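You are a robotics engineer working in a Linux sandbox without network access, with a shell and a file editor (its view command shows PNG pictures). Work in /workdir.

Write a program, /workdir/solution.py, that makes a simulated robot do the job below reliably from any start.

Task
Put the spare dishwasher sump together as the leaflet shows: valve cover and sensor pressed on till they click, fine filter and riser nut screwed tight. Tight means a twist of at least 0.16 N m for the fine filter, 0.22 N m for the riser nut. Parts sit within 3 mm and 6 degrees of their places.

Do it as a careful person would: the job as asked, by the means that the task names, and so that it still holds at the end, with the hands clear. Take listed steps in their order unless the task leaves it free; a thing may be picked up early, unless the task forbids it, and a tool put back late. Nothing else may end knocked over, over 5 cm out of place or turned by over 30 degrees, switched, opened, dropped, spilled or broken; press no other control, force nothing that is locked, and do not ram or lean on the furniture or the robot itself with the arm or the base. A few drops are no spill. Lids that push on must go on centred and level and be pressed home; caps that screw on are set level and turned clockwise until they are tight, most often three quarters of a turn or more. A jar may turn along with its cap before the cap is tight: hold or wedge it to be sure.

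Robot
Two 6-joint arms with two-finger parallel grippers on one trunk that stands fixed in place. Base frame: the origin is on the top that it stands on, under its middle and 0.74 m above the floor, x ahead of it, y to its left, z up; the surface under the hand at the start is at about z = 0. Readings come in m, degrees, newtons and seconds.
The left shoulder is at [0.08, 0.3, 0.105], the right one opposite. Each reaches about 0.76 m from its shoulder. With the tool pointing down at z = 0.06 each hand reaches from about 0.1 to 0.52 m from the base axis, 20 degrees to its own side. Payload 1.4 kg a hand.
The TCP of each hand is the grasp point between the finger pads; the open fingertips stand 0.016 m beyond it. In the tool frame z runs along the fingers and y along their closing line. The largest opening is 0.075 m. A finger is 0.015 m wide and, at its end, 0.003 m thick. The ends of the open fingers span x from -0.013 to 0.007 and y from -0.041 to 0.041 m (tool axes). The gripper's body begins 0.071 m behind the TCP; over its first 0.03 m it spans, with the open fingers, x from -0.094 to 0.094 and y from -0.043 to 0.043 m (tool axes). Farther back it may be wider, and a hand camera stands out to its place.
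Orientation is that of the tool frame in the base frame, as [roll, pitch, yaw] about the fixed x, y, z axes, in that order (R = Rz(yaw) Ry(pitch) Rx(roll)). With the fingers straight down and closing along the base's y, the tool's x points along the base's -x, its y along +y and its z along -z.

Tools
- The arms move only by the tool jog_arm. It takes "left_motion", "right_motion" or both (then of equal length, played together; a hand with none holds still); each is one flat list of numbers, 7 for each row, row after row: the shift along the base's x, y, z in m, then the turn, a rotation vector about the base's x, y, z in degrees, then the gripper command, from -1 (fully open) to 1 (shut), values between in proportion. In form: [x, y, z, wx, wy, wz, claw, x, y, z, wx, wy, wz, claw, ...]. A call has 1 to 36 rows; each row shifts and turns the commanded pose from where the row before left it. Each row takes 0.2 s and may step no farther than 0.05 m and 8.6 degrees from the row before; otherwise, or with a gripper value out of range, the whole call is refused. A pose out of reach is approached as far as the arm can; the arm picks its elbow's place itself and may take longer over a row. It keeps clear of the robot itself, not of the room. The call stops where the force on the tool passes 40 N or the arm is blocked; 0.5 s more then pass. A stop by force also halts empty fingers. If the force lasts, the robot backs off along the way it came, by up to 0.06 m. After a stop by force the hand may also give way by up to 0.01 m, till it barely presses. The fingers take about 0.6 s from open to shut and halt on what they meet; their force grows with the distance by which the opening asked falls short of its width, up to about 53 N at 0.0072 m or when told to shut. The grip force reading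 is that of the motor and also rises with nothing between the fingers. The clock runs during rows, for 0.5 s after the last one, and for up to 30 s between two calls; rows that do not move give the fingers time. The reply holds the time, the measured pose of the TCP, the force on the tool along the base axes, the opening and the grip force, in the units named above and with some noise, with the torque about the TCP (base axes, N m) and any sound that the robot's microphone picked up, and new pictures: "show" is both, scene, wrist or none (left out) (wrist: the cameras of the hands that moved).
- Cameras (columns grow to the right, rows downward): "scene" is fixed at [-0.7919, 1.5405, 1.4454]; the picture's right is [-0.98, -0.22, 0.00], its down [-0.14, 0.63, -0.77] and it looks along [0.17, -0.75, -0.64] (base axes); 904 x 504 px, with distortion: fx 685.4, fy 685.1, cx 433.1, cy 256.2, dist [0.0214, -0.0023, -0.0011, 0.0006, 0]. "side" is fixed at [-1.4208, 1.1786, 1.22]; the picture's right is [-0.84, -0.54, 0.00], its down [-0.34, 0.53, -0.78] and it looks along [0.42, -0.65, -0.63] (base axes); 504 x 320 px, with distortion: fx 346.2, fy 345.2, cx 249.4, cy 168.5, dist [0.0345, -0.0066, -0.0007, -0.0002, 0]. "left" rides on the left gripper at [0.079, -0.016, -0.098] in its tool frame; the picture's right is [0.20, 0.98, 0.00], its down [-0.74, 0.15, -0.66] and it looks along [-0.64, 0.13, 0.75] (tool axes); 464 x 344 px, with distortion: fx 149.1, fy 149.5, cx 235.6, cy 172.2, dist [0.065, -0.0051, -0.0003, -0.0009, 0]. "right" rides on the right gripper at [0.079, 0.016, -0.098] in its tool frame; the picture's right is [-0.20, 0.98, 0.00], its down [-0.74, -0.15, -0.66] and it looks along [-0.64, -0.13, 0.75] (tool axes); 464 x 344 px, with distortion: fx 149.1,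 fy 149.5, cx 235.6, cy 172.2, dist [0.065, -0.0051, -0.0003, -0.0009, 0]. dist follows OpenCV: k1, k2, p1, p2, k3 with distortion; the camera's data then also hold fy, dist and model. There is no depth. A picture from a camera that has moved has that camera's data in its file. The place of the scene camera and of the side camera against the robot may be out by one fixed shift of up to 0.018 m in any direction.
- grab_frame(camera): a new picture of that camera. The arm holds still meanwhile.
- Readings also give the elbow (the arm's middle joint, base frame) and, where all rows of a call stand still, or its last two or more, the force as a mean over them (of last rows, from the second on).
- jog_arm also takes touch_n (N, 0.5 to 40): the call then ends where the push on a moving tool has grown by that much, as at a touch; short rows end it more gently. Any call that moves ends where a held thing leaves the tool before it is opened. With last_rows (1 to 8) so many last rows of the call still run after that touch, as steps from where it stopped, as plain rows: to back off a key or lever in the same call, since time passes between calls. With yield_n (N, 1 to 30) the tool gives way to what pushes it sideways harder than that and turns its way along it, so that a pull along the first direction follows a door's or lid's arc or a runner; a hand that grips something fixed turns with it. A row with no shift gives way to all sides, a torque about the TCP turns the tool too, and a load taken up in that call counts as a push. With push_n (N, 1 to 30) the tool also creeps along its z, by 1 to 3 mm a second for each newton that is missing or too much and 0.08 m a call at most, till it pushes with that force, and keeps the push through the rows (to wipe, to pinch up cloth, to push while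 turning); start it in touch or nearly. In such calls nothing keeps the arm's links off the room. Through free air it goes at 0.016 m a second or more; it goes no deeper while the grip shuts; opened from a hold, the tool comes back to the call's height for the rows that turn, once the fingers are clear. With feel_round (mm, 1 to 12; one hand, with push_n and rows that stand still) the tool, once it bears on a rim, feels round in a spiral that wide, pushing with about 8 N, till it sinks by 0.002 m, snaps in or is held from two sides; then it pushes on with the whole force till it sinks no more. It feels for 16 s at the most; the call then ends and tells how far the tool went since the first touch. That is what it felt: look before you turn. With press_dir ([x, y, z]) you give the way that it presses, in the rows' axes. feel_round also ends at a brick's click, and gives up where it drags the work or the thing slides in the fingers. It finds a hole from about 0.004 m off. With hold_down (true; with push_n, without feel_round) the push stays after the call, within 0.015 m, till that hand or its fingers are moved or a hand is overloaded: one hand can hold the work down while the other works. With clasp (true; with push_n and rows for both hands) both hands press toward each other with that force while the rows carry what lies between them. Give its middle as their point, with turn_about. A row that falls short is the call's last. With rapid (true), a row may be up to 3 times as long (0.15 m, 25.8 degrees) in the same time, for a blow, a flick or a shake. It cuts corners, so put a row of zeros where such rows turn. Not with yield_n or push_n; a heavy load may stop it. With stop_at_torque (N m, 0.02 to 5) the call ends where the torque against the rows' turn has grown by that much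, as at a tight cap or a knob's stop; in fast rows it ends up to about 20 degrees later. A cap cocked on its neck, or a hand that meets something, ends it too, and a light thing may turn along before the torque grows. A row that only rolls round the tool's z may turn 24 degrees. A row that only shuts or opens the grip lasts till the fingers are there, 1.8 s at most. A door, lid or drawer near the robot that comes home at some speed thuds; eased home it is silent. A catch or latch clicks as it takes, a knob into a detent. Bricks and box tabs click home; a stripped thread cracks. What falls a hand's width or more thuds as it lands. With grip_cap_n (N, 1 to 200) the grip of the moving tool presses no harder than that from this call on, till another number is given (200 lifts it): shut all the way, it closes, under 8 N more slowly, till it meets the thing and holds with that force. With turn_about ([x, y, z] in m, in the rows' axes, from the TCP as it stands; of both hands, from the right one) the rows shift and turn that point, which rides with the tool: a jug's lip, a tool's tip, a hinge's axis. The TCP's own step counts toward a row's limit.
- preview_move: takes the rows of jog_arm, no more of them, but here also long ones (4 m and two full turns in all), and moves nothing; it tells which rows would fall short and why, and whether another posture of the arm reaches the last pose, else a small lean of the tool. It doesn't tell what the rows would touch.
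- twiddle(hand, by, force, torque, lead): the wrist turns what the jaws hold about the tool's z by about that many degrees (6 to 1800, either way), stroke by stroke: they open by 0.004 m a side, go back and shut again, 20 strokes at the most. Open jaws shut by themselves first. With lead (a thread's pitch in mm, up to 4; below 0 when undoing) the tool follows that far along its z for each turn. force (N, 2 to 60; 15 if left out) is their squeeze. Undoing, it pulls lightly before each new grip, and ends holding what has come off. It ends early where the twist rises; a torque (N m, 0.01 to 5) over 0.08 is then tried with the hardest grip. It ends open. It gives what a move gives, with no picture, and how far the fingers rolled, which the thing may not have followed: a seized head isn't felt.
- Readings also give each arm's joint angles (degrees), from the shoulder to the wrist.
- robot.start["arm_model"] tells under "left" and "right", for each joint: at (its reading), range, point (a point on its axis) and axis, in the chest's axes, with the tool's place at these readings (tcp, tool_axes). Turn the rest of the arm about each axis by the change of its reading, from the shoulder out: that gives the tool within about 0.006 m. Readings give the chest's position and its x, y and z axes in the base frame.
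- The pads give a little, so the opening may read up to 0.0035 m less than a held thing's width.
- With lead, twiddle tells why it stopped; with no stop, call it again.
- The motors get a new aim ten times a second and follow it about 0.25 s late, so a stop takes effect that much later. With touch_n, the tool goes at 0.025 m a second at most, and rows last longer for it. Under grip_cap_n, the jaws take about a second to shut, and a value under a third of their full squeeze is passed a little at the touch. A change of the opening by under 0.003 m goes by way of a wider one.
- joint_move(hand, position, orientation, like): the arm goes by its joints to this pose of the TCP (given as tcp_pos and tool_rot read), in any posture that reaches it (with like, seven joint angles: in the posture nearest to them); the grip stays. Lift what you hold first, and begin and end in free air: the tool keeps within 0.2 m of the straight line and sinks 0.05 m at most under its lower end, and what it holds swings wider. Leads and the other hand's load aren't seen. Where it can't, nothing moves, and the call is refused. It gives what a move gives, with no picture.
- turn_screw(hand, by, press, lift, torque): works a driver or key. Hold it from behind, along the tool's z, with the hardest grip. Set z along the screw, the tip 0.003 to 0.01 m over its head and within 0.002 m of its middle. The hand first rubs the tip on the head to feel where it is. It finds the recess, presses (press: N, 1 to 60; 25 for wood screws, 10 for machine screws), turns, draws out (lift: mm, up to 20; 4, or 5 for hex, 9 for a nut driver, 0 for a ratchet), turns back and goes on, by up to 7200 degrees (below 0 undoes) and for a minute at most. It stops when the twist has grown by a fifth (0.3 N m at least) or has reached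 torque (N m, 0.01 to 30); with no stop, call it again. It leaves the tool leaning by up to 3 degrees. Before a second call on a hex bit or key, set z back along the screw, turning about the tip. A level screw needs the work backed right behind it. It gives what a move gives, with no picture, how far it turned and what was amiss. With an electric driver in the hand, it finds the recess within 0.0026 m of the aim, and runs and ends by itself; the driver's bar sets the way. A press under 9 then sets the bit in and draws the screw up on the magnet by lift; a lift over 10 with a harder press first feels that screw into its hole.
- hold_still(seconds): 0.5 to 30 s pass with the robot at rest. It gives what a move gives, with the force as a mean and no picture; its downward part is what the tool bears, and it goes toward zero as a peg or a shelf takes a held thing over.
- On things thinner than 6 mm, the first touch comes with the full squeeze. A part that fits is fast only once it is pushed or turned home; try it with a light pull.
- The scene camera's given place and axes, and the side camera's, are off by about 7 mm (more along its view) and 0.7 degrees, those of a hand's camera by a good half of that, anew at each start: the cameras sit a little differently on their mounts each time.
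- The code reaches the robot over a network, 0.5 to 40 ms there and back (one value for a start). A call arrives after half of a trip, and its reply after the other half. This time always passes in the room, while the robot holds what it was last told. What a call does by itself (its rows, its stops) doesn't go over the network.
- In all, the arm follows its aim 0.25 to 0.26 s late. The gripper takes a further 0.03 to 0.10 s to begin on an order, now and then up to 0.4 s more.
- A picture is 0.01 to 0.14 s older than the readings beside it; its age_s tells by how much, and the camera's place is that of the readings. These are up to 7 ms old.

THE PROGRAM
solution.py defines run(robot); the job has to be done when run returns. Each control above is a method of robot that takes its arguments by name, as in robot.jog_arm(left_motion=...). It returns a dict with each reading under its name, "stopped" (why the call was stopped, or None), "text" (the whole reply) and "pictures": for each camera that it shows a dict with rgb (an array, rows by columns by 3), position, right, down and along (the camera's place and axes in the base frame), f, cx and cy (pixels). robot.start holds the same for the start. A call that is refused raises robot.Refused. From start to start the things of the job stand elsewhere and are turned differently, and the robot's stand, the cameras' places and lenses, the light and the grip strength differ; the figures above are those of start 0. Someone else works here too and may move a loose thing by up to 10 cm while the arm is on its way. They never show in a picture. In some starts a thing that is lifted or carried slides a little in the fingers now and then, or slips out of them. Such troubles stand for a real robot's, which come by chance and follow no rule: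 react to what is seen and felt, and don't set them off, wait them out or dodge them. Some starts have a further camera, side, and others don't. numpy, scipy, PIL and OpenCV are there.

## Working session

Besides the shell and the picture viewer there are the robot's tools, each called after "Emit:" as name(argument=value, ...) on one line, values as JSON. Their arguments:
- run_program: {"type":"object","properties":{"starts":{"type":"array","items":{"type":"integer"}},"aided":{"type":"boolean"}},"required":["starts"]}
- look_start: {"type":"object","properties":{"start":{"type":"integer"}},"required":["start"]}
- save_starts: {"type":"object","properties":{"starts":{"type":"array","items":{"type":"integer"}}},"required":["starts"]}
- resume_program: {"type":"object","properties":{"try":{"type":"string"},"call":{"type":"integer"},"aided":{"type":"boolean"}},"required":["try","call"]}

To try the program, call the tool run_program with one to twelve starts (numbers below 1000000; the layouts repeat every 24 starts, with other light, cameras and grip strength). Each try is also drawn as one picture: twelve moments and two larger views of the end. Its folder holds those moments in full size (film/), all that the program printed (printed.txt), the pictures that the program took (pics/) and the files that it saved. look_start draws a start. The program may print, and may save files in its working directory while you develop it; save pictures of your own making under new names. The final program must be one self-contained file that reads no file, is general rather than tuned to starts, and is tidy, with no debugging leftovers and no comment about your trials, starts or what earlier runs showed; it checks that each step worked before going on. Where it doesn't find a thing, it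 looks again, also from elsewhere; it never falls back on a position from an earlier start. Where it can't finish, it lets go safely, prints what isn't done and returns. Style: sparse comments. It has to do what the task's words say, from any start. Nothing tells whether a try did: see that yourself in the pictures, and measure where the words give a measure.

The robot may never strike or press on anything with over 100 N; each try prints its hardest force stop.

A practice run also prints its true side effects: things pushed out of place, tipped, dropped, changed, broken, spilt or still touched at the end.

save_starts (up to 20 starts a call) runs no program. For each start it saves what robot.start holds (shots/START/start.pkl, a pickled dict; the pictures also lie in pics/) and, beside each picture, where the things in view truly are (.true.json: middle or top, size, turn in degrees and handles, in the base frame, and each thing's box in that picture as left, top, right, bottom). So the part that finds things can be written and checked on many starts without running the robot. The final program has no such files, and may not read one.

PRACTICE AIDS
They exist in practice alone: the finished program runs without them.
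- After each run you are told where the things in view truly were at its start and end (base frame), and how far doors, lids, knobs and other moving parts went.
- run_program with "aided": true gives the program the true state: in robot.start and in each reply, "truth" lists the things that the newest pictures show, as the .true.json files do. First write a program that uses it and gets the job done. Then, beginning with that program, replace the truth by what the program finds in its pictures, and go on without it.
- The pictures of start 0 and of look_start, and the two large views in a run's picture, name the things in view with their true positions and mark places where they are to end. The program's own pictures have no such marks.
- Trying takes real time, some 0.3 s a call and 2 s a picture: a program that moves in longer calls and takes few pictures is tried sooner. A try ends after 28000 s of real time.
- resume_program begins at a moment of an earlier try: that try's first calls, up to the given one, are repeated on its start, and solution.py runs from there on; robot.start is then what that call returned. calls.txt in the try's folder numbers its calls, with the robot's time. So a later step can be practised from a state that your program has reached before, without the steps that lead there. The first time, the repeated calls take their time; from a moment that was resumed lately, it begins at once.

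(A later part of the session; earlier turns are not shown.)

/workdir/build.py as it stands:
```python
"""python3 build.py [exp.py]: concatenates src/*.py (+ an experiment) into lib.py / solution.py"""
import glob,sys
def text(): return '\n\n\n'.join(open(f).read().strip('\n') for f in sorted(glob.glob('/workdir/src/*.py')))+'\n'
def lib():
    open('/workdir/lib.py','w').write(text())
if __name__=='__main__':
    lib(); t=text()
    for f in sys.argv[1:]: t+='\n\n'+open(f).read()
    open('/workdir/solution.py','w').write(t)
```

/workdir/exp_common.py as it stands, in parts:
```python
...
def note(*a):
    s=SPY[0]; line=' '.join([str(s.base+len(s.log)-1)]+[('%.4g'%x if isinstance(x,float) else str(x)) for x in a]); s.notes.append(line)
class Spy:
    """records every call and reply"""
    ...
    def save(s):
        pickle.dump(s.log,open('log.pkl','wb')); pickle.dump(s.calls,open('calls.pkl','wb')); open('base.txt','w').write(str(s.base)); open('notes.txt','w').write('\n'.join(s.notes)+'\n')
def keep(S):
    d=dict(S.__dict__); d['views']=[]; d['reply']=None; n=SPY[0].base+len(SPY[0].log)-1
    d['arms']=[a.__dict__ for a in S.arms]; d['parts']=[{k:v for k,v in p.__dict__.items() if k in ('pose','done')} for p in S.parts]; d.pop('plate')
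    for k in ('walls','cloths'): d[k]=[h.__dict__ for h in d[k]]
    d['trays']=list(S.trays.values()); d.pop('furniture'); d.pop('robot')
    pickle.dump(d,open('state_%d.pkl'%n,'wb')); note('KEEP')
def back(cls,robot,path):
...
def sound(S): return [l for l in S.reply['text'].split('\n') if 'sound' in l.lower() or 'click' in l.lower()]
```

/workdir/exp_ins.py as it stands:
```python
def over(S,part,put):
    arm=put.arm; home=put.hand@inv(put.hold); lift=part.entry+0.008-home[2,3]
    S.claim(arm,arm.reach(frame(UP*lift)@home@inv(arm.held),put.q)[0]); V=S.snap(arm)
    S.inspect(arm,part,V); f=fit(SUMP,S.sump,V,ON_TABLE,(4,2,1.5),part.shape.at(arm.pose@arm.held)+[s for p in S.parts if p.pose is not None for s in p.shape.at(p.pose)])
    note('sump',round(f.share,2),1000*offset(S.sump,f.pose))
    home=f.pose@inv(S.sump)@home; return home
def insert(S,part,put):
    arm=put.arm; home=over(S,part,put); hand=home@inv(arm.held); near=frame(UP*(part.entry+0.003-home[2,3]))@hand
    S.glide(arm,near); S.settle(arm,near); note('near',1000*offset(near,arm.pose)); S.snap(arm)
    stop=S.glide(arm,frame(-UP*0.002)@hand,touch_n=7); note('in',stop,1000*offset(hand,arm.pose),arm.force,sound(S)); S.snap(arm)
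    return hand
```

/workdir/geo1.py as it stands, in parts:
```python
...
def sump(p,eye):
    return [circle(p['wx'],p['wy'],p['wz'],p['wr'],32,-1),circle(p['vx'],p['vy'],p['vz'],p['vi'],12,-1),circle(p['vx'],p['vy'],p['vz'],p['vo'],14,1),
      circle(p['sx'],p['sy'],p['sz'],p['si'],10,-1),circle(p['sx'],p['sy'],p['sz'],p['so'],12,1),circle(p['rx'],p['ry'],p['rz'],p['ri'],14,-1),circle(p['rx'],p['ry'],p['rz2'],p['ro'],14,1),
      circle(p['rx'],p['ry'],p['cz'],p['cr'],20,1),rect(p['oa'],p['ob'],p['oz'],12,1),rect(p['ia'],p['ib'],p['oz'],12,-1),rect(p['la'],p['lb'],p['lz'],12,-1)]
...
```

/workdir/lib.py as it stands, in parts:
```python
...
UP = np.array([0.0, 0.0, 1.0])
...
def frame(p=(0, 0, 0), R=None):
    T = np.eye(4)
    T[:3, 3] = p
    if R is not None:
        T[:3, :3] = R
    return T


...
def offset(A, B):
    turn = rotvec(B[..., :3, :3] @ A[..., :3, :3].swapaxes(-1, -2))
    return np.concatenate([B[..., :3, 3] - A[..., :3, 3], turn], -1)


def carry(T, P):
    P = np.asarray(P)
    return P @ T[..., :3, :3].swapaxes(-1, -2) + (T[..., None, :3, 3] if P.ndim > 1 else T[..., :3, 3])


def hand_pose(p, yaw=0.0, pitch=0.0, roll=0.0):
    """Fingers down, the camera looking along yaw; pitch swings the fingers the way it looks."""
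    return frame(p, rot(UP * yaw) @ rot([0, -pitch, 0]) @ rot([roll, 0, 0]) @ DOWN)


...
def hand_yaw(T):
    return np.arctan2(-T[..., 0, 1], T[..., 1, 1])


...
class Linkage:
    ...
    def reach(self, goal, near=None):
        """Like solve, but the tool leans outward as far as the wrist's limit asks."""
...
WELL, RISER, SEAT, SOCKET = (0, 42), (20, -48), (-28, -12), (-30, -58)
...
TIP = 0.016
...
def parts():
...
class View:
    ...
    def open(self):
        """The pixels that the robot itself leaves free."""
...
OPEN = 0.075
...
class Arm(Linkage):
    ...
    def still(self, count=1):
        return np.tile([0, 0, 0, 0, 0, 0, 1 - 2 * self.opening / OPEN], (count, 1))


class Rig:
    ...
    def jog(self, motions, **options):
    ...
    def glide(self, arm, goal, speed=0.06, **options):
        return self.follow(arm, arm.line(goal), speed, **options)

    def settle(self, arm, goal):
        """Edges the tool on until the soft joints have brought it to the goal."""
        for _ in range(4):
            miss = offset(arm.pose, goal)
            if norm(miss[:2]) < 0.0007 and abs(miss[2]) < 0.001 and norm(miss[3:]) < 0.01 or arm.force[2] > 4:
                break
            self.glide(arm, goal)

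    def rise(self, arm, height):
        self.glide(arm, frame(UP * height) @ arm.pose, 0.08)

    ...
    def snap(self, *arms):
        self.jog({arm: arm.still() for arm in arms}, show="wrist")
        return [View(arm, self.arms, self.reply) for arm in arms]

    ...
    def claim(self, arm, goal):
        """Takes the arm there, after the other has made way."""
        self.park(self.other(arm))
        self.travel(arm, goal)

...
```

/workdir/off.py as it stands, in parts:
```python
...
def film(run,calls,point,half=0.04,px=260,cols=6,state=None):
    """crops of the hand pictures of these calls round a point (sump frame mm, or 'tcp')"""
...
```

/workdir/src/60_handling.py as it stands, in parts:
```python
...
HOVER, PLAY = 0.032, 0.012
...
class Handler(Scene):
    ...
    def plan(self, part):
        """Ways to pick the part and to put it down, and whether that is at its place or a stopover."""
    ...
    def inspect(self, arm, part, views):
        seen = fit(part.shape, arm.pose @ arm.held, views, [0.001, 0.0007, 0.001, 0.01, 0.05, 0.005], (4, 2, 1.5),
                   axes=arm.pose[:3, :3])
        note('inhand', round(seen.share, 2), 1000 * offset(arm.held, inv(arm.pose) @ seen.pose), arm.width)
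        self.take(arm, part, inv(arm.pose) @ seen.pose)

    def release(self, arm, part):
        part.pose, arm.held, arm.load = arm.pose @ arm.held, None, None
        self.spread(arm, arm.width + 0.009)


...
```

```bash
cd /workdir && cat src/40_robot.py src/50_scene.py
```

```text
OPEN = 0.075
CRUISE = 0.135
CLUTTER = Solid((-100, 1000), (-1000, 1000), (0, 68))


class Arm(Linkage):
    def __init__(self, start, side):
        super().__init__(start, side)
        self.opening, self.held, self.load = OPEN, None, None
        self.note(start)

    def note(self, reply):
        self.q, self.width = self.angles(reply), reply[self.side + "_grip_width"]
        self.force = np.array(reply[self.side + "_contact_force"])
        self.torque = np.array(reply[self.side + "_wrist_torque"])

    @property
    def pose(self):
        return self.true(self.q)

    def line(self, goal, q=None):
        """Joint angles along the straight way to this pose."""
        q = self.q if q is None else q
        start = self.true(q)
        way = offset(start, goal)
        path = [q]
        for share in np.linspace(0, 1, 2 + int(max(norm(way[:3]) / 0.012, norm(way[3:]) / 0.15)))[1:]:
            q, found = self.reach(nudged(start, share * way), q)
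            if not found:
                break
            path.append(q)

    def pace(self, path, speed):
        """How many rows it takes up to each point of the path."""
        poses = self.chain(path)[0]
        steps = offset(poses[:-1], poses[1:])
        effort = np.maximum(norm(steps[:, :3], axis=1) / (0.2 * speed), norm(steps[:, 3:], axis=1) / rad(7.5))
        return np.r_[0, np.cumsum(effort + 1e-6)]

    def rows(self, path, speed, count=None):
        path = np.vstack([self.q, path])
        pace = self.pace(path, speed)
        count = count or int(pace[-1]) + 1
        steps = np.minimum(1, 0.3 + 0.35 * np.minimum(np.arange(count + 2), np.arange(count + 2)[::-1]))
        steps = steps if count > 2 else np.ones(count)
        at = np.r_[0, np.cumsum(steps)] * pace[-1] / steps.sum()
        poses = self.chain(np.transpose([np.interp(at, pace, joint) for joint in path.T]))[0]
        moves = offset(poses[:-1], poses[1:])
        return np.c_[moves[:, :3], deg(moves[:, 3:]), np.full(len(moves), 1 - 2 * self.opening / OPEN)]

    def still(self, count=1):
        return np.tile([0, 0, 0, 0, 0, 0, 1 - 2 * self.opening / OPEN], (count, 1))


class Rig:
    """The two arms: moves that keep clear of what is known to stand about, and pictures."""

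    def __init__(self, robot):
        self.robot, self.reply = robot, robot.start
        self.arms = [Arm(robot.start, side) for side in ("left", "right")]
        self.furniture = [drum(45, (0, 900))] + [Solid((20, 100), (-105, 105), (0, 8)).at(frame(arm.foot * [0, 1, 0]))
                                                 for arm in self.arms]

    def other(self, arm):
        return self.arms[arm is self.arms[0]]

    def jog(self, motions, **options):
        for first in range(0, max(map(len, motions.values())), 36):
            calls = {arm.side + "_motion": rows[first:first + 36].ravel().tolist() for arm, rows in motions.items()}
            self.reply = self.robot.jog_arm(**calls, **options)
            for arm in self.arms:
                arm.note(self.reply)
            if self.reply["stopped"]:
                break
        return self.reply["stopped"]

    def follow(self, arm, path, speed=0.2, **options):
        return self.jog({arm: arm.rows(path, speed)}, **options)

    def glide(self, arm, goal, speed=0.06, **options):
        return self.follow(arm, arm.line(goal), speed, **options)

    def settle(self, arm, goal):
        """Edges the tool on until the soft joints have brought it to the goal."""
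        for _ in range(4):
            miss = offset(arm.pose, goal)
            if norm(miss[:2]) < 0.0007 and abs(miss[2]) < 0.001 and norm(miss[3:]) < 0.01 or arm.force[2] > 4:
                break
            self.glide(arm, goal)

    def rise(self, arm, height):
        self.glide(arm, frame(UP * height) @ arm.pose, 0.08)

    def spread(self, arm, opening):
        arm.opening = min(opening, OPEN)
        self.jog({arm: arm.still(2)})

    def squeeze(self, arm, force):
        arm.opening = 0.0
        self.jog({arm: arm.still(2)}, grip_cap_n=force)

    def snap(self, *arms):
        self.jog({arm: arm.still() for arm in arms}, show="wrist")
        return [View(arm, self.arms, self.reply) for arm in arms]

    def obstacles(self):
        return self.furniture

    def gaps(self, arm, q, solids, width=None, load=None):
        """How far each bit of the arm stays from these solids, and from the robot's own bases and links."""
        middles, radii = arm.body(q, arm.width if width is None else width, load)
        hand = middles[..., 10:, :]
        bases = [drum(55, (0, 150)).at(frame(a.foot)) for a in self.arms]
        own = norm(hand[..., :15, None, :] - middles[..., None, :5, :], axis=-1).min(-1) - radii[10:25] - 0.04
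        return np.concatenate([gap(solids + bases, hand) - radii[10:], own,
                               gap(solids, middles[..., 2:10, :]) - radii[2:10]], -1)

    def room(self, arm, q, solids):
        other = self.other(arm)
        (middles, radii), (balls, sizes) = arm.body(q, arm.width), other.body(other.q, other.width)
        apart = norm(middles[..., :25, None, :] - balls[:25], axis=-1) - radii[:25, None] - sizes[:25] - 0.01
        return np.minimum(self.gaps(arm, q, solids, load=arm.load).min(-1), apart.min((-1, -2)))

    def route(self, arm, goal):
        """Joint angles from here to the goal: straight if that is free, else up, across and down."""
        straight, solids = np.linspace(arm.q, goal, 12), self.obstacles()
        room = self.room(arm, straight, solids)
        if np.abs(goal - arm.q).max() < 0.12 and room.min() > min(0.01, room[0], room[-1]) - 0.001:
            return straight
        best = -1, None
        for height, tucked in ((0, 0), (CRUISE - 0.03, 0), (CRUISE, 0), (CRUISE + 0.03, 0), (CRUISE + 0.03, 1),
                               (CRUISE + 0.08, 1)):
            up, down = (arm.line(frame(UP * max(0, height - T[2, 3])) @ T, q) for q in (arm.q, goal) for T in [arm.true(q)])
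            stops = [up[-1], down[-1]]
            if tucked:
                stops[1:1] = [np.r_[q[0], rad([5, 80, 70, 90]), q[5]] for q in stops]
            across = np.vstack([np.linspace(a, b, 24) for a, b in zip(stops, stops[1:])])
            room = self.room(arm, across, solids + [CLUTTER]).min()
            best = max(best, (room, np.vstack([up, across, down[::-1]])), key=lambda option: option[0])
            if room > 0.012:
                break
        if best[0] < 0:
            raise Trouble(f"the {arm.side} arm finds no free way")
        return best[1]

    def travel(self, arm, goal):
        if self.follow(arm, self.route(arm, goal), 0.2 if arm.load is None else 0.13):
            raise Trouble(f"the {arm.side} arm met something on its way")

    def park(self, arm):
        spots = np.array([hand_pose(arm.foot + [0.17 * np.cos(a), 0.17 * np.sin(a), 0.2], a, 0.4)
                          for a in arm.sign * rad([30, 15, 0, -15, -30])])
        q, found = arm.reach(spots)
        goal = q[np.argmax(np.minimum(self.room(arm, q, self.obstacles()), 0.03) - ~found)]
        if np.abs(goal - arm.q).max() > 0.05:
            self.travel(arm, goal)

    def claim(self, arm, goal):
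        """Takes the arm there, after the other has made way."""
        self.park(self.other(arm))
        self.travel(arm, goal)

    def viewpoints(self, point, arms=None, count=2, height=0.125):
        """Free postures from which the point shows well, from sides as different as can be."""
        options = []
        for arm in arms or self.arms:
            goals = np.array([hand_pose((*point[:2] + ahead * np.array([np.cos(yaw), np.sin(yaw)]), height), yaw)
                              for yaw in rad(np.arange(0, 360, 20)) for ahead in (0.05, 0.0, -0.06, -0.13)])
            q, found = arm.reach(goals)
            found &= self.gaps(arm, q, self.obstacles(), OPEN).min(-1) > 0.012
            for angles, camera in zip(q[found], arm.true(q[found]) @ arm.mount):
                sight = point - camera[:3, 3]
                x, y, z = sight @ camera[:3, :3]
                if z > 0 and abs(x) < z and -0.9 * z < y < -0.15 * z:
                    options.append([norm(sight) + 0.1 * norm(camera[:2, 2]), unit(sight), arm, angles])
        chosen = []
        while options and len(chosen) < count:
            options.sort(key=lambda option: -option[0])
            _, sight, arm, angles = options.pop()
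            chosen.append((arm, angles))
            for option in options:
                option[0] += 0.1 * max(0, 1 - norm(option[1] - sight) / 0.6)
        return chosen
# Poses of the left hand (place, yaw, pitch, roll) that show the bench and bend every joint; the right one mirrors them.
SURVEY = [((0.3, 0.21, 0.135), -20, 0, 0), ((0.31, 0.2, 0.135), 70, 0, 0), ((0.22, 0.19, 0.15), 55, 0, 0),
          ((0.2, 0.3, 0.13), 0, 0, -28), ((0.25, 0.17, 0.17), -35, 28, 0), ((0.2, 0.2, 0.125), -35, 0, 28),
          ((0.18, 0.15, 0.105), -55, 0, 0), ((0.22, 0.19, 0.15), -135, 0, 0), ((0.3, 0.2, 0.135), -110, -25, 0)]
TABLE = Solid((-2000, 2000), (-2000, 2000), (-100, 0))
ON_TABLE = [0.004, 0.004, 0.0007, 0.003, 0.003, 0.03]


class Scene(Rig):
    """What stands where on the bench, as the hand cameras have seen it."""

    def __init__(self, robot):
        super().__init__(robot)
        self.parts = parts()
        self.plate = self.parts[4]
        self.sump, self.walls, self.cloths, self.trays = None, [], [], {}
        self.views = [View(arm, self.arms, robot.start) for arm in self.arms]

    def things(self, *but):
        solids = [] if self.sump is None else SUMP.at(self.sump)
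        for shape, pose in [*self.trays.items()] + [(p.shape, p.pose) for p in self.parts if p not in but]:
            solids += [] if pose is None else shape.at(pose)
        return solids

    def obstacles(self, *but):
        return self.furniture + self.walls + self.cloths + self.things(*but) + [TABLE]

    def screens(self, point, *but):
        return nearby(self.things(*but), point, 0.15)

    def tour(self, stops):
        """Takes a picture from each of these postures that can be reached."""
        views = []
        for arm in self.arms[::-1]:
            postures = [q for owner, q in stops if owner is arm]
            while postures:
                q = postures.pop(int(np.argmin([np.abs(q - arm.q).max() for q in postures])))
                self.claim(arm, q)
                views += self.snap(arm)
        return views

    def sweep(self):
        x, y = self.sump[:2, 3]
        places = (-0.16, -0.36), (0.06, -0.33), (-0.15, -0.15), (0.08, -0.15), (0, 0), (-0.1, 0.25), (0.06, 0.25)
        return self.tour([stop for dx, dy in places for stop in self.viewpoints(np.array([x + dx, y + dy, 0.01]))])

    def survey(self):
        for (x, y, z), yaw, pitch, roll in SURVEY:
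            goals = {a: hand_pose((x, a.sign * y, z), *rad([a.sign * yaw, pitch, a.sign * roll])) for a in self.arms}
            paths = {arm: np.linspace(arm.q, arm.reach(goal)[0], 20) for arm, goal in goals.items()}
            count = max(int(arm.pace(path, 0.2)[-1]) + 1 for arm, path in paths.items())
            if self.jog({arm: arm.rows(path, 0.2, count) for arm, path in paths.items()}):
                raise Trouble("an arm met something while looking round")
            self.views += self.snap(*self.arms)
        calibrate(self.arms, self.views, True)
        self.sump = fit(SUMP, search(SUMP, self.views), self.views[4:], ON_TABLE).pose
        self.walls = [walls(self.views, self.things())]
        self.views += self.sweep()
        calibrate(self.arms, self.views, False)
        self.chart(self.views)

    def chart(self, views):
        """Places everything that these views show."""
        self.sump = fit(SUMP, self.sump, closest(views, self.sump[:3, 3] + 0.05 * UP, count=10), ON_TABLE).pose
        self.trays = {shape: tray(views, paint) for paint, shape in TRAYS}
        self.walls = [walls(views, self.things())]
        for part in sorted(self.parts, key=lambda part: -part.shape.radius):
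            self.spot(part, views)
        self.cloths = [cloths(views, self.things())]

    def find(self, part, point):
        """Looks for the part round this point, then all over the bench."""
        part.pose = None
        views = self.tour(self.viewpoints(point, count=3))
        self.spot(part, views)
        if part.pose is None:
            self.spot(part, views + self.sweep())
        note('find', part.name, None if part.pose is None else (1000 * part.middle, part.tilt))
        if part.pose is None:
            raise Trouble(f"the {part.name} is nowhere to be seen")

    def floor(self, point):
        inside = any(pose is not None and shape.solids[0].at(pose).gap(point * [1, 1, 0]) < 0.0005
                     for shape, pose in self.trays.items())
        return 0.004 if inside else 0.0

    def rested(self, part, pose):
        """The pose put flat on the table or tray, if it is nearly so."""
        lowest = carry(pose, part.shape.skin)[:, 2].min()
        floor, tilt = self.floor(pose[:3, 3]), np.arccos(np.clip(pose[2, 2], -1, 1))
        if abs(wrap(tilt, np.pi)) < 0.15 and part is not self.plate:
            pose = nudged(pose, np.r_[0, 0, 0, cross(pose[:3, 2], UP) * np.sign(pose[2, 2])])
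            lowest = carry(pose, part.shape.skin)[:, 2].min()
        return frame(UP * (floor - lowest)) @ pose if lowest < floor + 0.0035 and part is not self.plate else pose

    def spot(self, part, views):
        """Sets the part's pose from these views, or to None."""
        part.pose, best = None, 0.45
        if part is self.plate:
            pose = search(part.shape, views, 0.016)
            screens = self.screens(pose[:3, 3])
            found = fit(part.shape, pose, closest(views, pose[:3, 3] + 0.02 * UP, screens, 8),
                        [0.005, 0.005, 0.006, 0.06, 0.06, 0.04], (6, 4, 2, 1.5), screens)
            part.pose = found.pose if found.share > 0.55 else None
            return
        tub = Solid((-62, 62), (-92, 92), (0, 110)).at(self.sump)
        grid = lattice(*BENCH, 0.003, 0.002 + part.shape.height / 2)
        grid[tub.gap(grid) < 0, 2] += 0.04
        known = self.walls + [drum(60, (0, 900))]
        if part.paint[0] == PLAIN[0]:
            known += self.things() + [tub] + [Solid((-200, 60), (-60, 60), (0, 200)).at(frame(a.foot)) for a in self.arms]
            known += [] if self.plate.pose is None else [Solid((-57, 57), (-87, 87), (-30, 60)).at(self.plate.pose)]
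        for point in (point for level in (0, 0.012, 0.025) for point in blobs(part, views, grid + UP * level, known)):
            screens = self.screens(point, part)
            near = closest(views, point + UP * part.shape.height / 2, screens)
            found = stance(part, point, near, screens)
            if found.share > best and painted(part, found.pose, near, screens) > 0.35:
                part.pose, best = self.rested(part, found.pose), found.share
            if best > 0.6:
                break
```

```bash
cd /workdir && cat src/60_handling.py; cat off.py
```

```text
Way = namedtuple("Way", "cost arm hold hand q")
HOVER, PLAY = 0.032, 0.012
RIGHTING = np.array([-57, -54, -51, 51, 54, 57])


class Handler(Scene):
    """Plans grasps and moves parts about."""

    def ways(self, part, poses, holds, lift=HOVER, extra=0.0):
        """For each arm and hold, the easiest way to have the part in one of these poses."""
        hands = poses[:, None] @ holds
        solids = nearby([s for s in self.obstacles(part) if s not in self.cloths], poses[0, :3, 3], 0.3)
        ways = []
        for arm in self.arms:
            q, found = arm.solve(hands)
            found &= arm.slack(q) > rad(3)
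            cost = np.full(found.shape, np.inf)
            if found.any():
                above, reached = arm.reach(frame(UP * lift) @ hands[found], q[found])
                both, width = np.array([q[found], above]), part.width + PLAY
                gaps, soft = self.gaps(arm, both, solids, width).min(0), self.gaps(arm, q[found], self.cloths, width)
                lean = norm(offset(arm.true(above), hands[found])[:, 3:], axis=1)
                strain = np.exp(-arm.slack(q[found]) / 0.1) + 8 * lean + 2 * (1 + hands[found][:, 2, 2])
                crowding = 0.05 * (np.exp(-gaps / 0.005) + np.exp(-np.maximum(soft, -0.012) / 0.008)).sum(1)
                cost[found] = np.where(reached & (gaps.min(1) > 0.0003) & (lean < 0.25), strain + crowding, np.inf)
            cost += np.reshape(extra, (-1, 1))
            ways += [Way(cost[i, j], arm, holds[j], hands[i, j], q[i, j]) for j, i in enumerate(cost.argmin(0))]
        return ways

    def homeward(self, part):
        """The holds with which the part can be put in its place, and the ways to do so."""
        holds = part.holds(range(-35, 36, 7) if isinstance(part.shape, Ball) else [0])
        home = self.sump @ part.home @ frame(UP * part.drop)
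        return holds, self.ways(part, part.spins(home), holds, part.entry + 0.008 - home[2, 3])

    def clearings(self, part):
        """Level spots with room for the part and a hand, the handiest for both arms first."""
        if part is self.plate:
            return [pose[:3, 3] + UP * 0.014 for pose in self.trays.values() if pose is not None][::-1]
        points = lattice((0.12, -0.5), (0.42, 0.5), 0.02, 0.007).reshape(-1, 3)
        standing = [solid for solid in self.obstacles(part) if isinstance(solid, Heap) or solid.top > 0.005]
        room = gap(standing, points) - part.shape.radius
        reach = np.max([norm(points - arm.foot, axis=1) for arm in self.arms], 0)
        merit = np.minimum(room, 0.04) - 0.5 * np.maximum(reach - 0.37, 0) - 0.02 * norm(points - part.middle, axis=1)
        spots = []
        for i in np.argsort(-merit):
            if room[i] > 0.015 and len(spots) < 8 and all(norm(points[i] - spot) > 0.04 for spot in spots):
                spots.append(np.r_[points[i, :2], self.floor(points[i])])
        return spots

    def stopover(self, part, rest, tilts, onward):
        """Ways to pick the part and to set it down, resting thus, where the onward step is easy."""
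        holds, options = part.holds(tilts), []
        picks = self.ways(part, part.spins(part.pose), holds)
        leans = range(-18, 19, 3) if abs(part.tilt - rest) > 40 else [0]
        for spot in self.clearings(part) if min(pick.cost for pick in picks) < np.inf else []:
            poses, extra = [], []
            for yaw, tilt in product(rad(range(0, 360, 15)), {rest, -rest}):
                if yaw == 0 or part.folds <= 2 or rest == LYING:
                    cost = onward(part.laid(spot, yaw, tilt))
                poses += [part.laid(spot, yaw, tilt + lean) for lean in leans]
                extra += [cost + 0.3 * abs(lean) for lean in leans]
            pair = cheapest(picks, self.ways(part, np.array(poses), holds, extra=extra))
            options += [pair] * bool(price(pair) < np.inf)
            if len(options) > 2:
                break
        return min(options, key=price, default=None)

    def plan(self, part):
        """Ways to pick the part and to put it down, and whether that is at its place or a stopover."""
        holds, homes = self.homeward(part)

        def direct(pose):
            return cheapest(self.ways(part, part.spins(pose), holds), homes)

        def righting(pose):
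            return min(way.cost for way in self.ways(part, part.spins(pose), part.holds(RIGHTING)))

        if part.tilt < 40:
            if price(direct(part.pose)) < np.inf:
                return *direct(part.pose), True
            pair = self.stopover(part, UPRIGHT, range(-35, 36, 7), lambda pose: price(direct(pose)))
        elif part.tilt < 140:
            pair = (self.stopover(part, UPRIGHT, RIGHTING, lambda pose: price(direct(pose)))
                    or self.stopover(part, LYING, np.r_[-126:-53:12, 54:127:12], righting))
        else:
            pair = self.stopover(part, LYING, RIGHTING + 90 * np.sign(RIGHTING), righting)
        if pair is None:
            raise Trouble(f"no hand can move the {part.name} from where it lies")
        return *pair, False

    def pick(self, part, way):
        arm = way.arm
        arm.opening = min(OPEN, part.width + PLAY)
        self.claim(arm, arm.reach(frame(UP * HOVER) @ way.hand, way.q)[0])
        seen = fit(part.shape, part.pose, self.snap(arm), [0.004, 0.004, 0.0003, 0.002, 0.002, 0.03],
                   (6, 3, 1.5), self.screens(part.middle, part))
        note('hover', part.name, round(seen.share, 2), 1000 * offset(part.pose, seen.pose))
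        if seen.share < 0.35:
            self.find(part, part.middle)
            return False
        hand = seen.pose @ inv(part.pose) @ way.hand
        part.pose = seen.pose
        self.glide(arm, frame(UP * 0.014) @ hand)
        self.settle(arm, frame(UP * 0.014) @ hand)
        stop = self.glide(arm, hand, touch_n=7)
        note('down', stop, 1000 * offset(arm.pose, hand))
        self.settle(arm, hand)
        self.squeeze(arm, part.squeeze)
        note('grip', arm.width, self.reply[arm.side + '_grip_force'], 1000 * offset(arm.pose, hand))
        held = inv(arm.pose) @ part.pose
        held[1, 3] -= (held @ part.grip)[1, 3]
        self.take(arm, part, held)
        self.rise(arm, HOVER)
        return True

    def take(self, arm, part, held):
        part.pose, arm.held = None, held
        arm.load = np.c_[carry(held, part.shape.skin), 0 * part.shape.skin[:, 0]]

    def inspect(self, arm, part, views):
        seen = fit(part.shape, arm.pose @ arm.held, views, [0.001, 0.0007, 0.001, 0.01, 0.05, 0.005], (4, 2, 1.5),
                   axes=arm.pose[:3, :3])
        note('inhand', round(seen.share, 2), 1000 * offset(arm.held, inv(arm.pose) @ seen.pose), arm.width)
        self.take(arm, part, inv(arm.pose) @ seen.pose)

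    def release(self, arm, part):
        part.pose, arm.held, arm.load = arm.pose @ arm.held, None, None
        self.spread(arm, arm.width + 0.009)


def price(pair):
    return pair[0].cost + pair[1].cost


def cheapest(picks, puts):
    return min(zip(picks, puts), key=price)
import build; build.lib()
from lib import *
import lib as _lib; _lib.note=lambda *a: None
import pickle,sys,time,glob,json,os
np.set_printoptions(precision=4,suppress=True,linewidth=170)
def loadlog(run,upto=999):
    L=pickle.load(open(f'runs/{run}/log.pkl','rb')); arms=[Linkage(L[0],h) for h in ('left','right')]; V=[]
    for i,r in enumerate(L[:upto+1]):
        for a in arms:
            if a.side in r.get('pictures',{}): V.append(View(a,arms,r)); V[-1].i=i
    return L,arms,V
def report(arms,V):
    for a in arms:
        t=a.errors; print(a.side[0],'dq',deg(t[:6]).round(1),'base',(1000*t[6:9]).round(1),deg(t[9:12]).round(2),'sag',deg(t[12:15]).round(2),'mount',(1000*t[15:18]).round(1),deg(t[18:]).round(2))
    d=np.array([v.slop for v in V]); print('  slop',(1000*d[:,:3].std(0)).round(2),deg(d[:,3:].std(0)).round(3))
def crop(v,P,half,px=480,gamma=0.75,img=None):
    P=np.array(P,float); d=P-v.eye; L=norm(d); z=d/L; x=np.cross(z,UP)
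    if norm(x)<0.15: x=-v.pose[:3,0]; x=x-z*(x@z)
    x/=norm(x); y=np.cross(z,x); s=(np.arange(px)-px/2+0.5)/px*2*half
    uv=v.project(P+s[None,:,None]*x+s[:,None,None]*y)
    im=sample(v.colours if img is None else img,uv,cv2.INTER_CUBIC,cv2.BORDER_CONSTANT).clip(0,255)
    eye=v.eye.copy()
    f=lambda Q: (lambda w:(np.stack([w@x,w@y],-1)/(w@z)[...,None]*L/(2*half)*px+px/2-0.5))(np.asarray(Q)-eye)
    return np.ascontiguousarray((255*(im[...,::-1]/255.)**gamma).astype(np.uint8)),f
def dots(im,uv,col=(0,0,255),r=1.2):
    for q in np.reshape(uv,(-1,2)):
        if np.abs(q).max()<5000: cv2.circle(im,tuple((q*16).astype(int)),int(r*16),col,-1,cv2.LINE_AA,4)
def label(im,t): cv2.putText(im,str(t),(2,13),0,0.45,(0,0,255),1); return im
def tile(ims,cols,out='v/a.png'):
    ims=list(ims)
    while len(ims)%cols: ims.append(np.zeros_like(ims[0]))
    cv2.imwrite(out,np.vstack([np.hstack(ims[i:i+cols]) for i in range(0,len(ims),cols)]))
def truth(L,upto=None):
    D={}
    for r in L[:upto]:
        for t in r.get('truth',[]): D[t['name']]=t
    return D
def cal(run):
    f=f'runs/{run}/cal.pkl'; L,arms,V=loadlog(run)
    if not os.path.exists(f):
        calibrate(arms,V[:20],True)
        for v in V: v.update()
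        calibrate(arms,V[:40],False); pickle.dump(([a.errors for a in arms],[v.slop for v in V]),open(f,'wb'))
    E,S=pickle.load(open(f,'rb'))
    for a,e in zip(arms,E): a.errors=e
    for v,s in zip(V,S): v.slop=s; v.update()
    return L,arms,V
def scene(run):
    L,arms,V=cal(run)
    class R: start=L[0]
    S=Scene(R)
    for a,b in zip(S.arms,arms): a.errors=b.errors; a.note(L[-1])
    S.views=V; return L,S
def stored(n):
    S=pickle.load(open(f'runs/008_start{n}/scene.pkl','rb')); S.__class__=Handler; P=parts()
    for a,b in zip(P,S.parts): a.pose=b.pose
    S.parts=P; S.plate=P[4]; return S
def film(run,calls,point,half=0.04,px=260,cols=6,state=None):
    """crops of the hand pictures of these calls round a point (sump frame mm, or 'tcp')"""
    L=pickle.load(open(f'runs/{run}/log.pkl','rb')); st=state or sorted(glob.glob(f'runs/{run}/state_*.pkl'))[0]; d=pickle.load(open(st,'rb')); arms=[]
    for x in d['arms']: a=Arm.__new__(Arm); a.__dict__.update(x); arms.append(a)
    base=int(open(f'runs/{run}/base.txt').read()) if os.path.exists(f'runs/{run}/base.txt') else 0; ims=[]; V=[]
    for i,r in enumerate(L):
        if i+base in calls:
            for a in arms:
                if a.side in r.get('pictures',{}):
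                    v=View(a,arms,r); v.i=i+base; V.append(v); P=carry(v.hand,[0,0,0.01]) if point=='tcp' else carry(d['sump'],np.array(point)/1000); ims.append(label(crop(v,P,half,px)[0],i+base))
    if ims: tile(ims,min(cols,len(ims)))
    return L,V,d
```

```bash
cd /workdir && python3 - <<'E'
import re
s=open('src/60_handling.py').read()
s=s.replace("""        arm.opening = min(OPEN, part.width + PLAY)
        self.claim(""","""        part.pose = way.hand @ inv(way.hold)
        arm.opening = min(OPEN, part.width + PLAY)
        self.claim(""")
open('src/60_handling.py','w').write(s)
s=open('exp_common.py').read()
s=re.sub(r"def sound\(S\):.*","def sound(S): return S.reply.get('heard')",s)
s+='''
def tru(S,name):
    for t in S.reply.get('truth',[]):
        if t['name']==name: return {k:t[k] for k in t if k in ('centre','top','tilt','turn','size')}
def extra(S): return [l for l in S.reply['text'].split('\\n') if not l.startswith(('left_','right_','t:','chest','truth'))][:6]
'''
open('exp_common.py','w').write(s)
E
cat > exp5.py <<'E'
def run(robot):
    robot=Spy(robot); S=back(Handler,robot,'/workdir/runs/009_start24/state_48.pkl')
    try:
        for part in S.parts[:4]:
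            for k in range(3):
                pick,put,final=S.plan(part); arm=pick.arm
                if S.pick(part,pick):
                    S.inspect(arm,part,S.snap(arm))
                    if final: break
                    home=put.hand@inv(put.hold); S.claim(arm,arm.reach(frame(UP*HOVER)@put.hand,put.q)[0]); S.glide(arm,frame(-UP*0.002)@put.hand,touch_n=7); S.release(arm,part); S.rise(arm,HOVER)
            keep(S); hand=insert(S,part,put)
            if part in S.parts[2:]:
                S.jog({arm:arm.still(5)},push_n=14,feel_round=3); note('feel',1000*offset(hand,arm.pose),arm.force,arm.width,S.reply['stopped'],sound(S),extra(S))
                S.snap(arm)
            S.release(arm,part); S.snap(arm); S.rise(arm,0.04); S.snap(arm); part.pose=S.sump@part.home; keep(S)
            note(tru(S,part.name))
    except Exception: print(traceback.format_exc())
    finally: robot.save()
E
python3 build.py exp_common.py exp_ins.py exp5.py
```

```text
(no output)
```

Emit:
resume_program(try="009_start24", call=48, aided=true)

```text
start 24: the program ran to its end; ended at 252 s after 102 calls; force stops 0; side effects: none; picture: runs/012_start24/film.png
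truly, at the start (base frame, m): spare sump unit middle [0.319, 0.159, 0.041], turned -91.0 degrees; riser seal middle [0.207, 0.387, 0.016], turned -81.0 degrees; sieve plate middle [0.227, 0.458, 0.025], turned 161.0 degrees; coarse strainer middle [0.376, -0.162, 0.029], turned 140.0 degrees; valve cover middle [0.31, -0.104, 0.012], turned 136.0 degrees; water sensor middle [0.107, -0.017, 0.01], turned -61.0 degrees; fine filter middle [0.303, -0.259, 0.034], turned -104.0 degrees; riser nut middle [0.281, -0.165, 0.013], turned 38.0 degrees; red tea towel middle [0.35, -0.327, 0.02], its own corners [[0.226, -0.326, 0.001], [0.316, -0.373, 0.001], [0.474, -0.258, 0.001], [0.396, -0.364, 0.02]], 19% lying open; blue parts tray middle [0.284, 0.399, 0.008], turned -81.0 degrees; beige parts tray middle [0.309, -0.091, 0.007], turned -88.0 degrees; sump leaflet middle [0.61, 0.17, 0.133], turned -91.0 degrees; linen box middle [0.311, 0.156, -0.137], turned 0.0 degrees; green glass cloth middle [0.303, 0.647, 0.022], its own corners [[0.358, 0.699, 0.007], [0.318, 0.6, 0.001], [0.367, 0.617, 0.032], [0.238, 0.773, 0.001]], 25% lying open; new impeller middle [0.361, 0.316, -0.3], turned -90.0 degrees; axle cap middle [0.351, -0.222, -0.301], turned -90.0 degrees
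truly, at the end (base frame, m): spare sump unit middle [0.319, 0.159, 0.041], turned -91.0 degrees; riser seal middle [0.317, 0.109, 0.08], turned -144.0 degrees; sieve plate middle [0.229, 0.462, 0.025], turned 161.0 degrees; coarse strainer middle [0.376, -0.162, 0.029], turned 140.0 degrees; valve cover middle [0.273, 0.149, 0.053], turned 97.0 degrees; water sensor middle [0.27, 0.102, 0.051], turned 34.0 degrees; fine filter middle [0.303, -0.259, 0.034], turned -104.0 degrees; riser nut middle [0.281, -0.165, 0.013], turned 38.0 degrees; red tea towel middle [0.35, -0.327, 0.02], its own corners [[0.226, -0.326, 0.001], [0.316, -0.373, 0.001], [0.474, -0.258, 0.001], [0.396, -0.364, 0.02]], 19% lying open; linen box middle [0.311, 0.156, -0.137], turned 0.0 degrees; beige parts tray middle [0.309, -0.091, 0.007], turned -88.0 degrees; blue parts tray middle [0.285, 0.4, 0.008], turned -81.0 degrees; sump leaflet middle [0.61, 0.17, 0.133], turned -91.0 degrees; drain pump motor middle [0.361, 0.156, -0.271], turned -90.0 degrees; spare spray arm middle [0.181, 0.156, -0.286], turned -90.0 degrees; new impeller middle [0.361, 0.316, -0.3], turned -90.0 degrees
```

```bash
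cd /workdir && cat runs/012_start24/notes.txt | cut -c1-420
```

```text
50 hover riser seal 0.74 [ 0.3 -0.3  0.   0.1  0.1 -0. ]
55 down None [-1.  -1.4 -1.  -3.9  7.3 -3. ]
57 grip 0.0072 34.4 [-1.1  0.2 -0.9 -5.2  1.   0.2]
59 inhand 0.81 [-1.7 -0.  -0.4 -0.7 -8.7 -0. ] 0.0072
59 KEEP
61 inhand 0.9 [-0.  -0.1  0.2 -0.5 -1.6 -0. ] 0.0072
61 sump 0.97 [-0.4 -1.   0.1  0.1 -0.  -2.1]
65 near [ 0.2 -0.4 -0.4  1.8  5.1 -2.3]
67 in None [-1.1 -0.5 -0.1 -3.5 -4.  -6.2] [-0.7  1.   0. ] None
72 KEEP
72 {'centre': [0.318, 0.109, 0.08], 'size': [0.034, 0.034, 0.009], 'tilt': 32}
74 hover valve ball 1 [-0.5 -0.5 -0.   0.  -0.  -0. ]
77 down None [ 0.4 -1.3 -1.   0.5  1.7  3.3]
80 grip 0.0144 28.9 [ 0.3  0.5  1.1  0.6 -3.3  0.3]
82 inhand 0.89 [-1.1  0.2 -0.8  0.2 18.3 -0. ] 0.0144
82 KEEP
84 inhand 1 [-0.2  0.1  0.2  0.2  4.2 -0. ] 0.0144
84 sump 0.96 [-0.2  0.4 -0.1  0.7 -0.5  1.1]
85 near [-0.7 -0.1 -1.  -2.2 -2.  -1.6]
87 in None [0.5 0.9 0.2 3.3 2.6 4.6] [ 0.7 -1.9  3.1] None
92 KEEP
92 {'centre': [0.273, 0.149, 0.048], 'size': [0.016, 0.016, 0.016], 'tilt': 16}
94 hover water sensor 0.94 [-0.1 -0.3 -0.1 -0.  -0.1 -0. ]
98 down None [-0.   0.3 -2.5 -2.4 -2.6  0.4]
100 grip 0.0146 37 [-0.3 -0.8  1.2 -2.5  2.9  2.2]
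102 inhand 0.88 [ -0.9   0.    0.   -1.9 -11.   -0. ] 0.0146
102 KEEP
104 inhand 0.81 [-0.2  0.1  0.4 -1.5 10.2 -0. ] 0.0146
104 sump 0.99 [-0.3 -0.  -0.   0.4  0.4 -0.3]
107 near [-0.5 -0.1 -0.5 -0.1  1.  -0.3]
109 in None [ 0.3 -0.7  1.  -1.9 -3.5 -0.4] [-1.2  2.1  1.4] None
111 feel [  0.3   0.2   0.  -10.1 -11.   -4.3] [-1.2 -0.3 -2. ] 0.0146 stopped in row 5 (left hand): it sank and bears again, or is held from two sides; the commanded pose is now the measured one snap ["left joints allow a turn about the tool's z of: [190.0, -50.0]", 'the left tool went since the first touch: [0.0, 0.0004, -0.0008]', 'heard: snap', 'stopped in row 5 (left hand): it sank and bears again, or is held fr
116 KEEP
116 {'centre': [0.27, 0.102, 0.051], 'size': [0.016, 0.016, 0.019], 'tilt': 0}
118 hover valve cover 0 [-0.1 -0.1 -0.   0.  -0.  -0. ]
124 find valve cover (array([ 249.5, -131.7,   12. ]), np.float64(0.00012769268820787084))
126 hover valve cover 0.79 [ 1.5  0.1 -0.2 -0.1 -0.1  0. ]
132 down None [-0.  -0.4 -1.8  5.8  1.5  0.2]
136 grip 0.0284 36.4 [ 0.2 -0.2  0.4 -7.7  2.7 -0.3]
138 inhand 0.89 [-0.4  0.2  0.8  0.8 10.3 -0. ] 0.0284
138 KEEP
140 inhand 1 [ -0.2   0.    0.4   0.6 -13.9  -0. ] 0.0284
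140 sump 0.93 [0.1 0.4 0.1 0.  1.  0.2]
141 near [-0.4 -0.5 -0.1  0.3  1.4 -0.1]
143 in stopped in row 2 (left hand): the force on the tool changed by as much as was asked; the commanded pose now lies on the row's line, as far along as the tool got [-0.7 -0.5  6.1  0.3  1.4 -0.1] [-0.6  0.5 -0.7] None
145 feel [  0.5   0.2   5.5 -16.5   2.   10.1] [-1.9  0.5  8.1] 0.0284 None None ["left joints allow a turn about the tool's z of: [140.0, -110.0]", 'the left tool went since the first touch: [0.0004, 0.0004, 0.0]']
150 KEEP
150 {'centre': [0.273, 0.149, 0.053], 'size': [0.03, 0.03, 0.016], 'tilt': 0}
```

```bash
cd /workdir && python3 - <<'E'
from off import *
L,V,d=film('012_start24',[68,70,72,142,144,146,148,150],(-28,-12,55),0.05,330,4)
for i in range(141,151): 
    r=L[i-48]; print(i,r['t'],r['left_tcp_pos'],r['left_contact_force'],r['left_wrist_torque'],r['left_grip_width'],r.get('heard'),[ (t['centre'],t.get('tilt')) for t in r.get('truth',[]) if t['name']=='valve cover'])
print([t for t in L[150-48]['truth'] if t['name'] in('valve cover','spare sump unit')])
E
```

```text
141 226.3 [0.2746, 0.15, 0.0819] [-1.6, 0.6, -0.2] [-0.02, 0.03, -0.02] 0.0284 None [([0.271, 0.148, 0.07], 0)]
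142 227.1 [0.2747, 0.15, 0.0819] [-0.7, -0.4, 0.5] [0.0, 0.02, -0.02] 0.0284 None [([0.271, 0.148, 0.07], 0)]
143 228.8 [0.2742, 0.1498, 0.0703] [-0.6, 0.5, -0.7] [0.0, 0.04, 0.04] 0.0284 None [([0.271, 0.148, 0.059], 0)]
144 229.5 [0.2746, 0.1498, 0.0701] [1.3, -0.3, 1.2] [0.02, 0.02, 0.01] 0.0284 None [([0.271, 0.148, 0.058], 0)]
145 246.7 [0.2754, 0.1505, 0.0695] [-1.9, 0.5, 8.1] [-0.01, -0.09, 0.01] 0.0284 None [([0.272, 0.148, 0.058], 1)]
146 247.4 [0.2754, 0.1506, 0.0695] [-1.5, -0.3, 8.9] [0.04, -0.02, 0.02] 0.0284 None [([0.272, 0.148, 0.058], 1)]
147 248.6 [0.2779, 0.1503, 0.0619] [0.6, 0.3, 0.7] [-0.03, 0.03, -0.02] 0.0376 None [([0.273, 0.149, 0.053], 0)]
148 249.3 [0.2779, 0.1503, 0.0618] [-0.7, -1.0, 1.9] [-0.01, 0.05, -0.01] 0.0376 None [([0.273, 0.149, 0.053], 0)]
149 250.9 [0.2792, 0.1521, 0.0956] [0.2, 0.2, 0.3] [-0.01, 0.02, 0.02] 0.0376 None [([0.273, 0.149, 0.053], 0)]
150 251.6 [0.2793, 0.152, 0.0956] [0.7, 0.7, -0.2] [-0.02, -0.01, 0.04] 0.0376 None [([0.273, 0.149, 0.053], 0)]
[{'name': 'spare sump unit', 'centre': [0.319, 0.159, 0.041], 'size': [0.19, 0.204, 0.081], 'yaw': -91.0, 'tilt': 0, 'foot_top_z': [0.0, 0.081]}, {'name': 'valve cover', 'centre': [0.273, 0.149, 0.053], 'size': [0.03, 0.03, 0.016], 'yaw': 97.0, 'tilt': 0, 'foot_top_z': [0.044, 0.061]}]
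```

View /workdir/v/a.png

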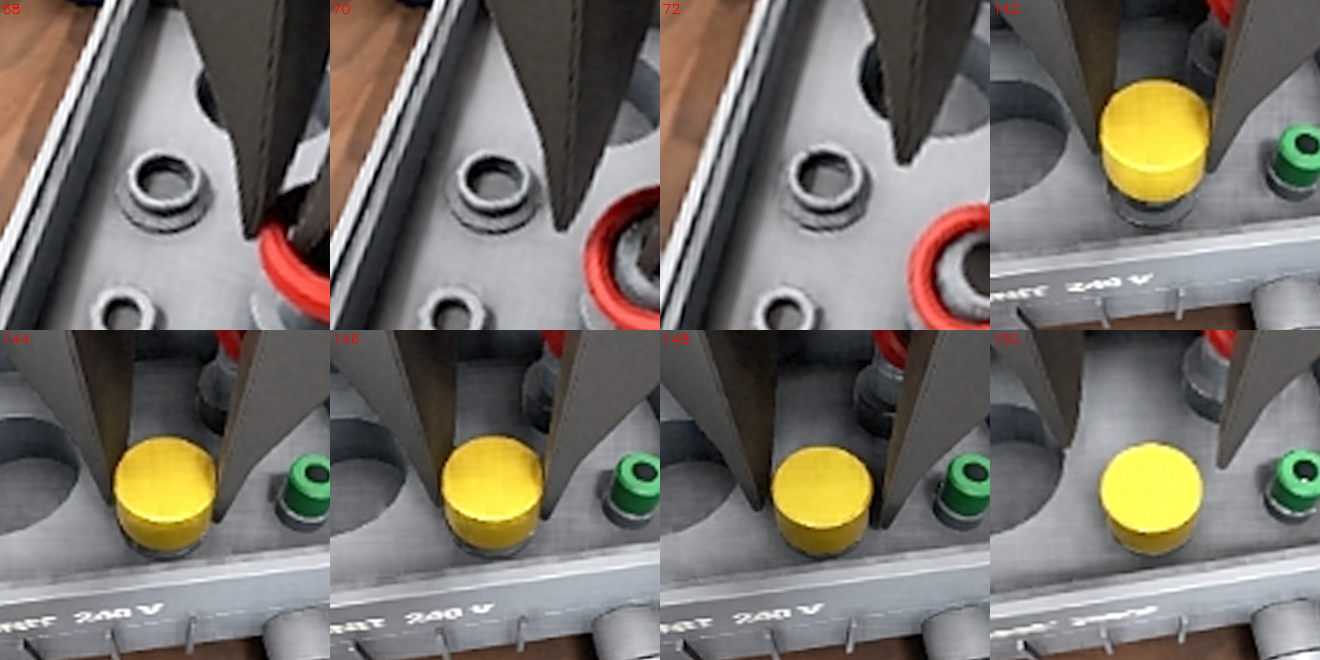

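```bash
cd /workdir
cat > exp6.py <<'E'
def poke(S,arm,point,opening,low):
    hand=frame(carry(S.sump,np.array(point)/1000)+UP*TIP,hand_pose((0,0,0),hand_yaw(arm.pose))[:3,:3])
    arm.opening=opening; S.claim(arm,arm.reach(frame(UP*0.006)@hand,arm.q)[0]); S.settle(arm,frame(UP*0.006)@hand); S.snap(arm)
    return hand
def run(robot):
    robot=Spy(robot); S=back(Handler,robot,'/workdir/runs/012_start24/state_150.pkl'); arm=S.arms[0]
    try:
        hand=poke(S,arm,(*SEAT,61),0.012,0)
        stop=S.glide(arm,frame(-UP*0.006)@hand,touch_n=7); note('touch',stop,1000*offset(hand,arm.pose),arm.force,sound(S))
        for f in (6,10,15,20,26):
            S.jog({arm:arm.still(5)},push_n=f); note('push',f,1000*offset(hand,arm.pose),arm.force,S.reply['stopped'],sound(S))
            if sound(S): break
        S.snap(arm); note(tru(S,'valve cover')); S.rise(arm,0.04); S.snap(arm); note(tru(S,'valve cover'))
        hand=poke(S,arm,(*RISER,92),0.023,0)
        for z in (80,70,62):
            goal=frame(UP*(z-92)/1000)@hand
            stop=S.glide(arm,goal,touch_n=9); note('touch',z,stop,1000*offset(goal,arm.pose),arm.force,sound(S)); S.snap(arm); note(tru(S,'riser seal'))
        S.rise(arm,0.05); S.snap(arm); note(tru(S,'riser seal')); keep(S)
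    except Exception: print(traceback.format_exc())
    finally: robot.save()
E
python3 build.py exp_common.py exp_ins.py exp6.py
```

```text
(no output)
```

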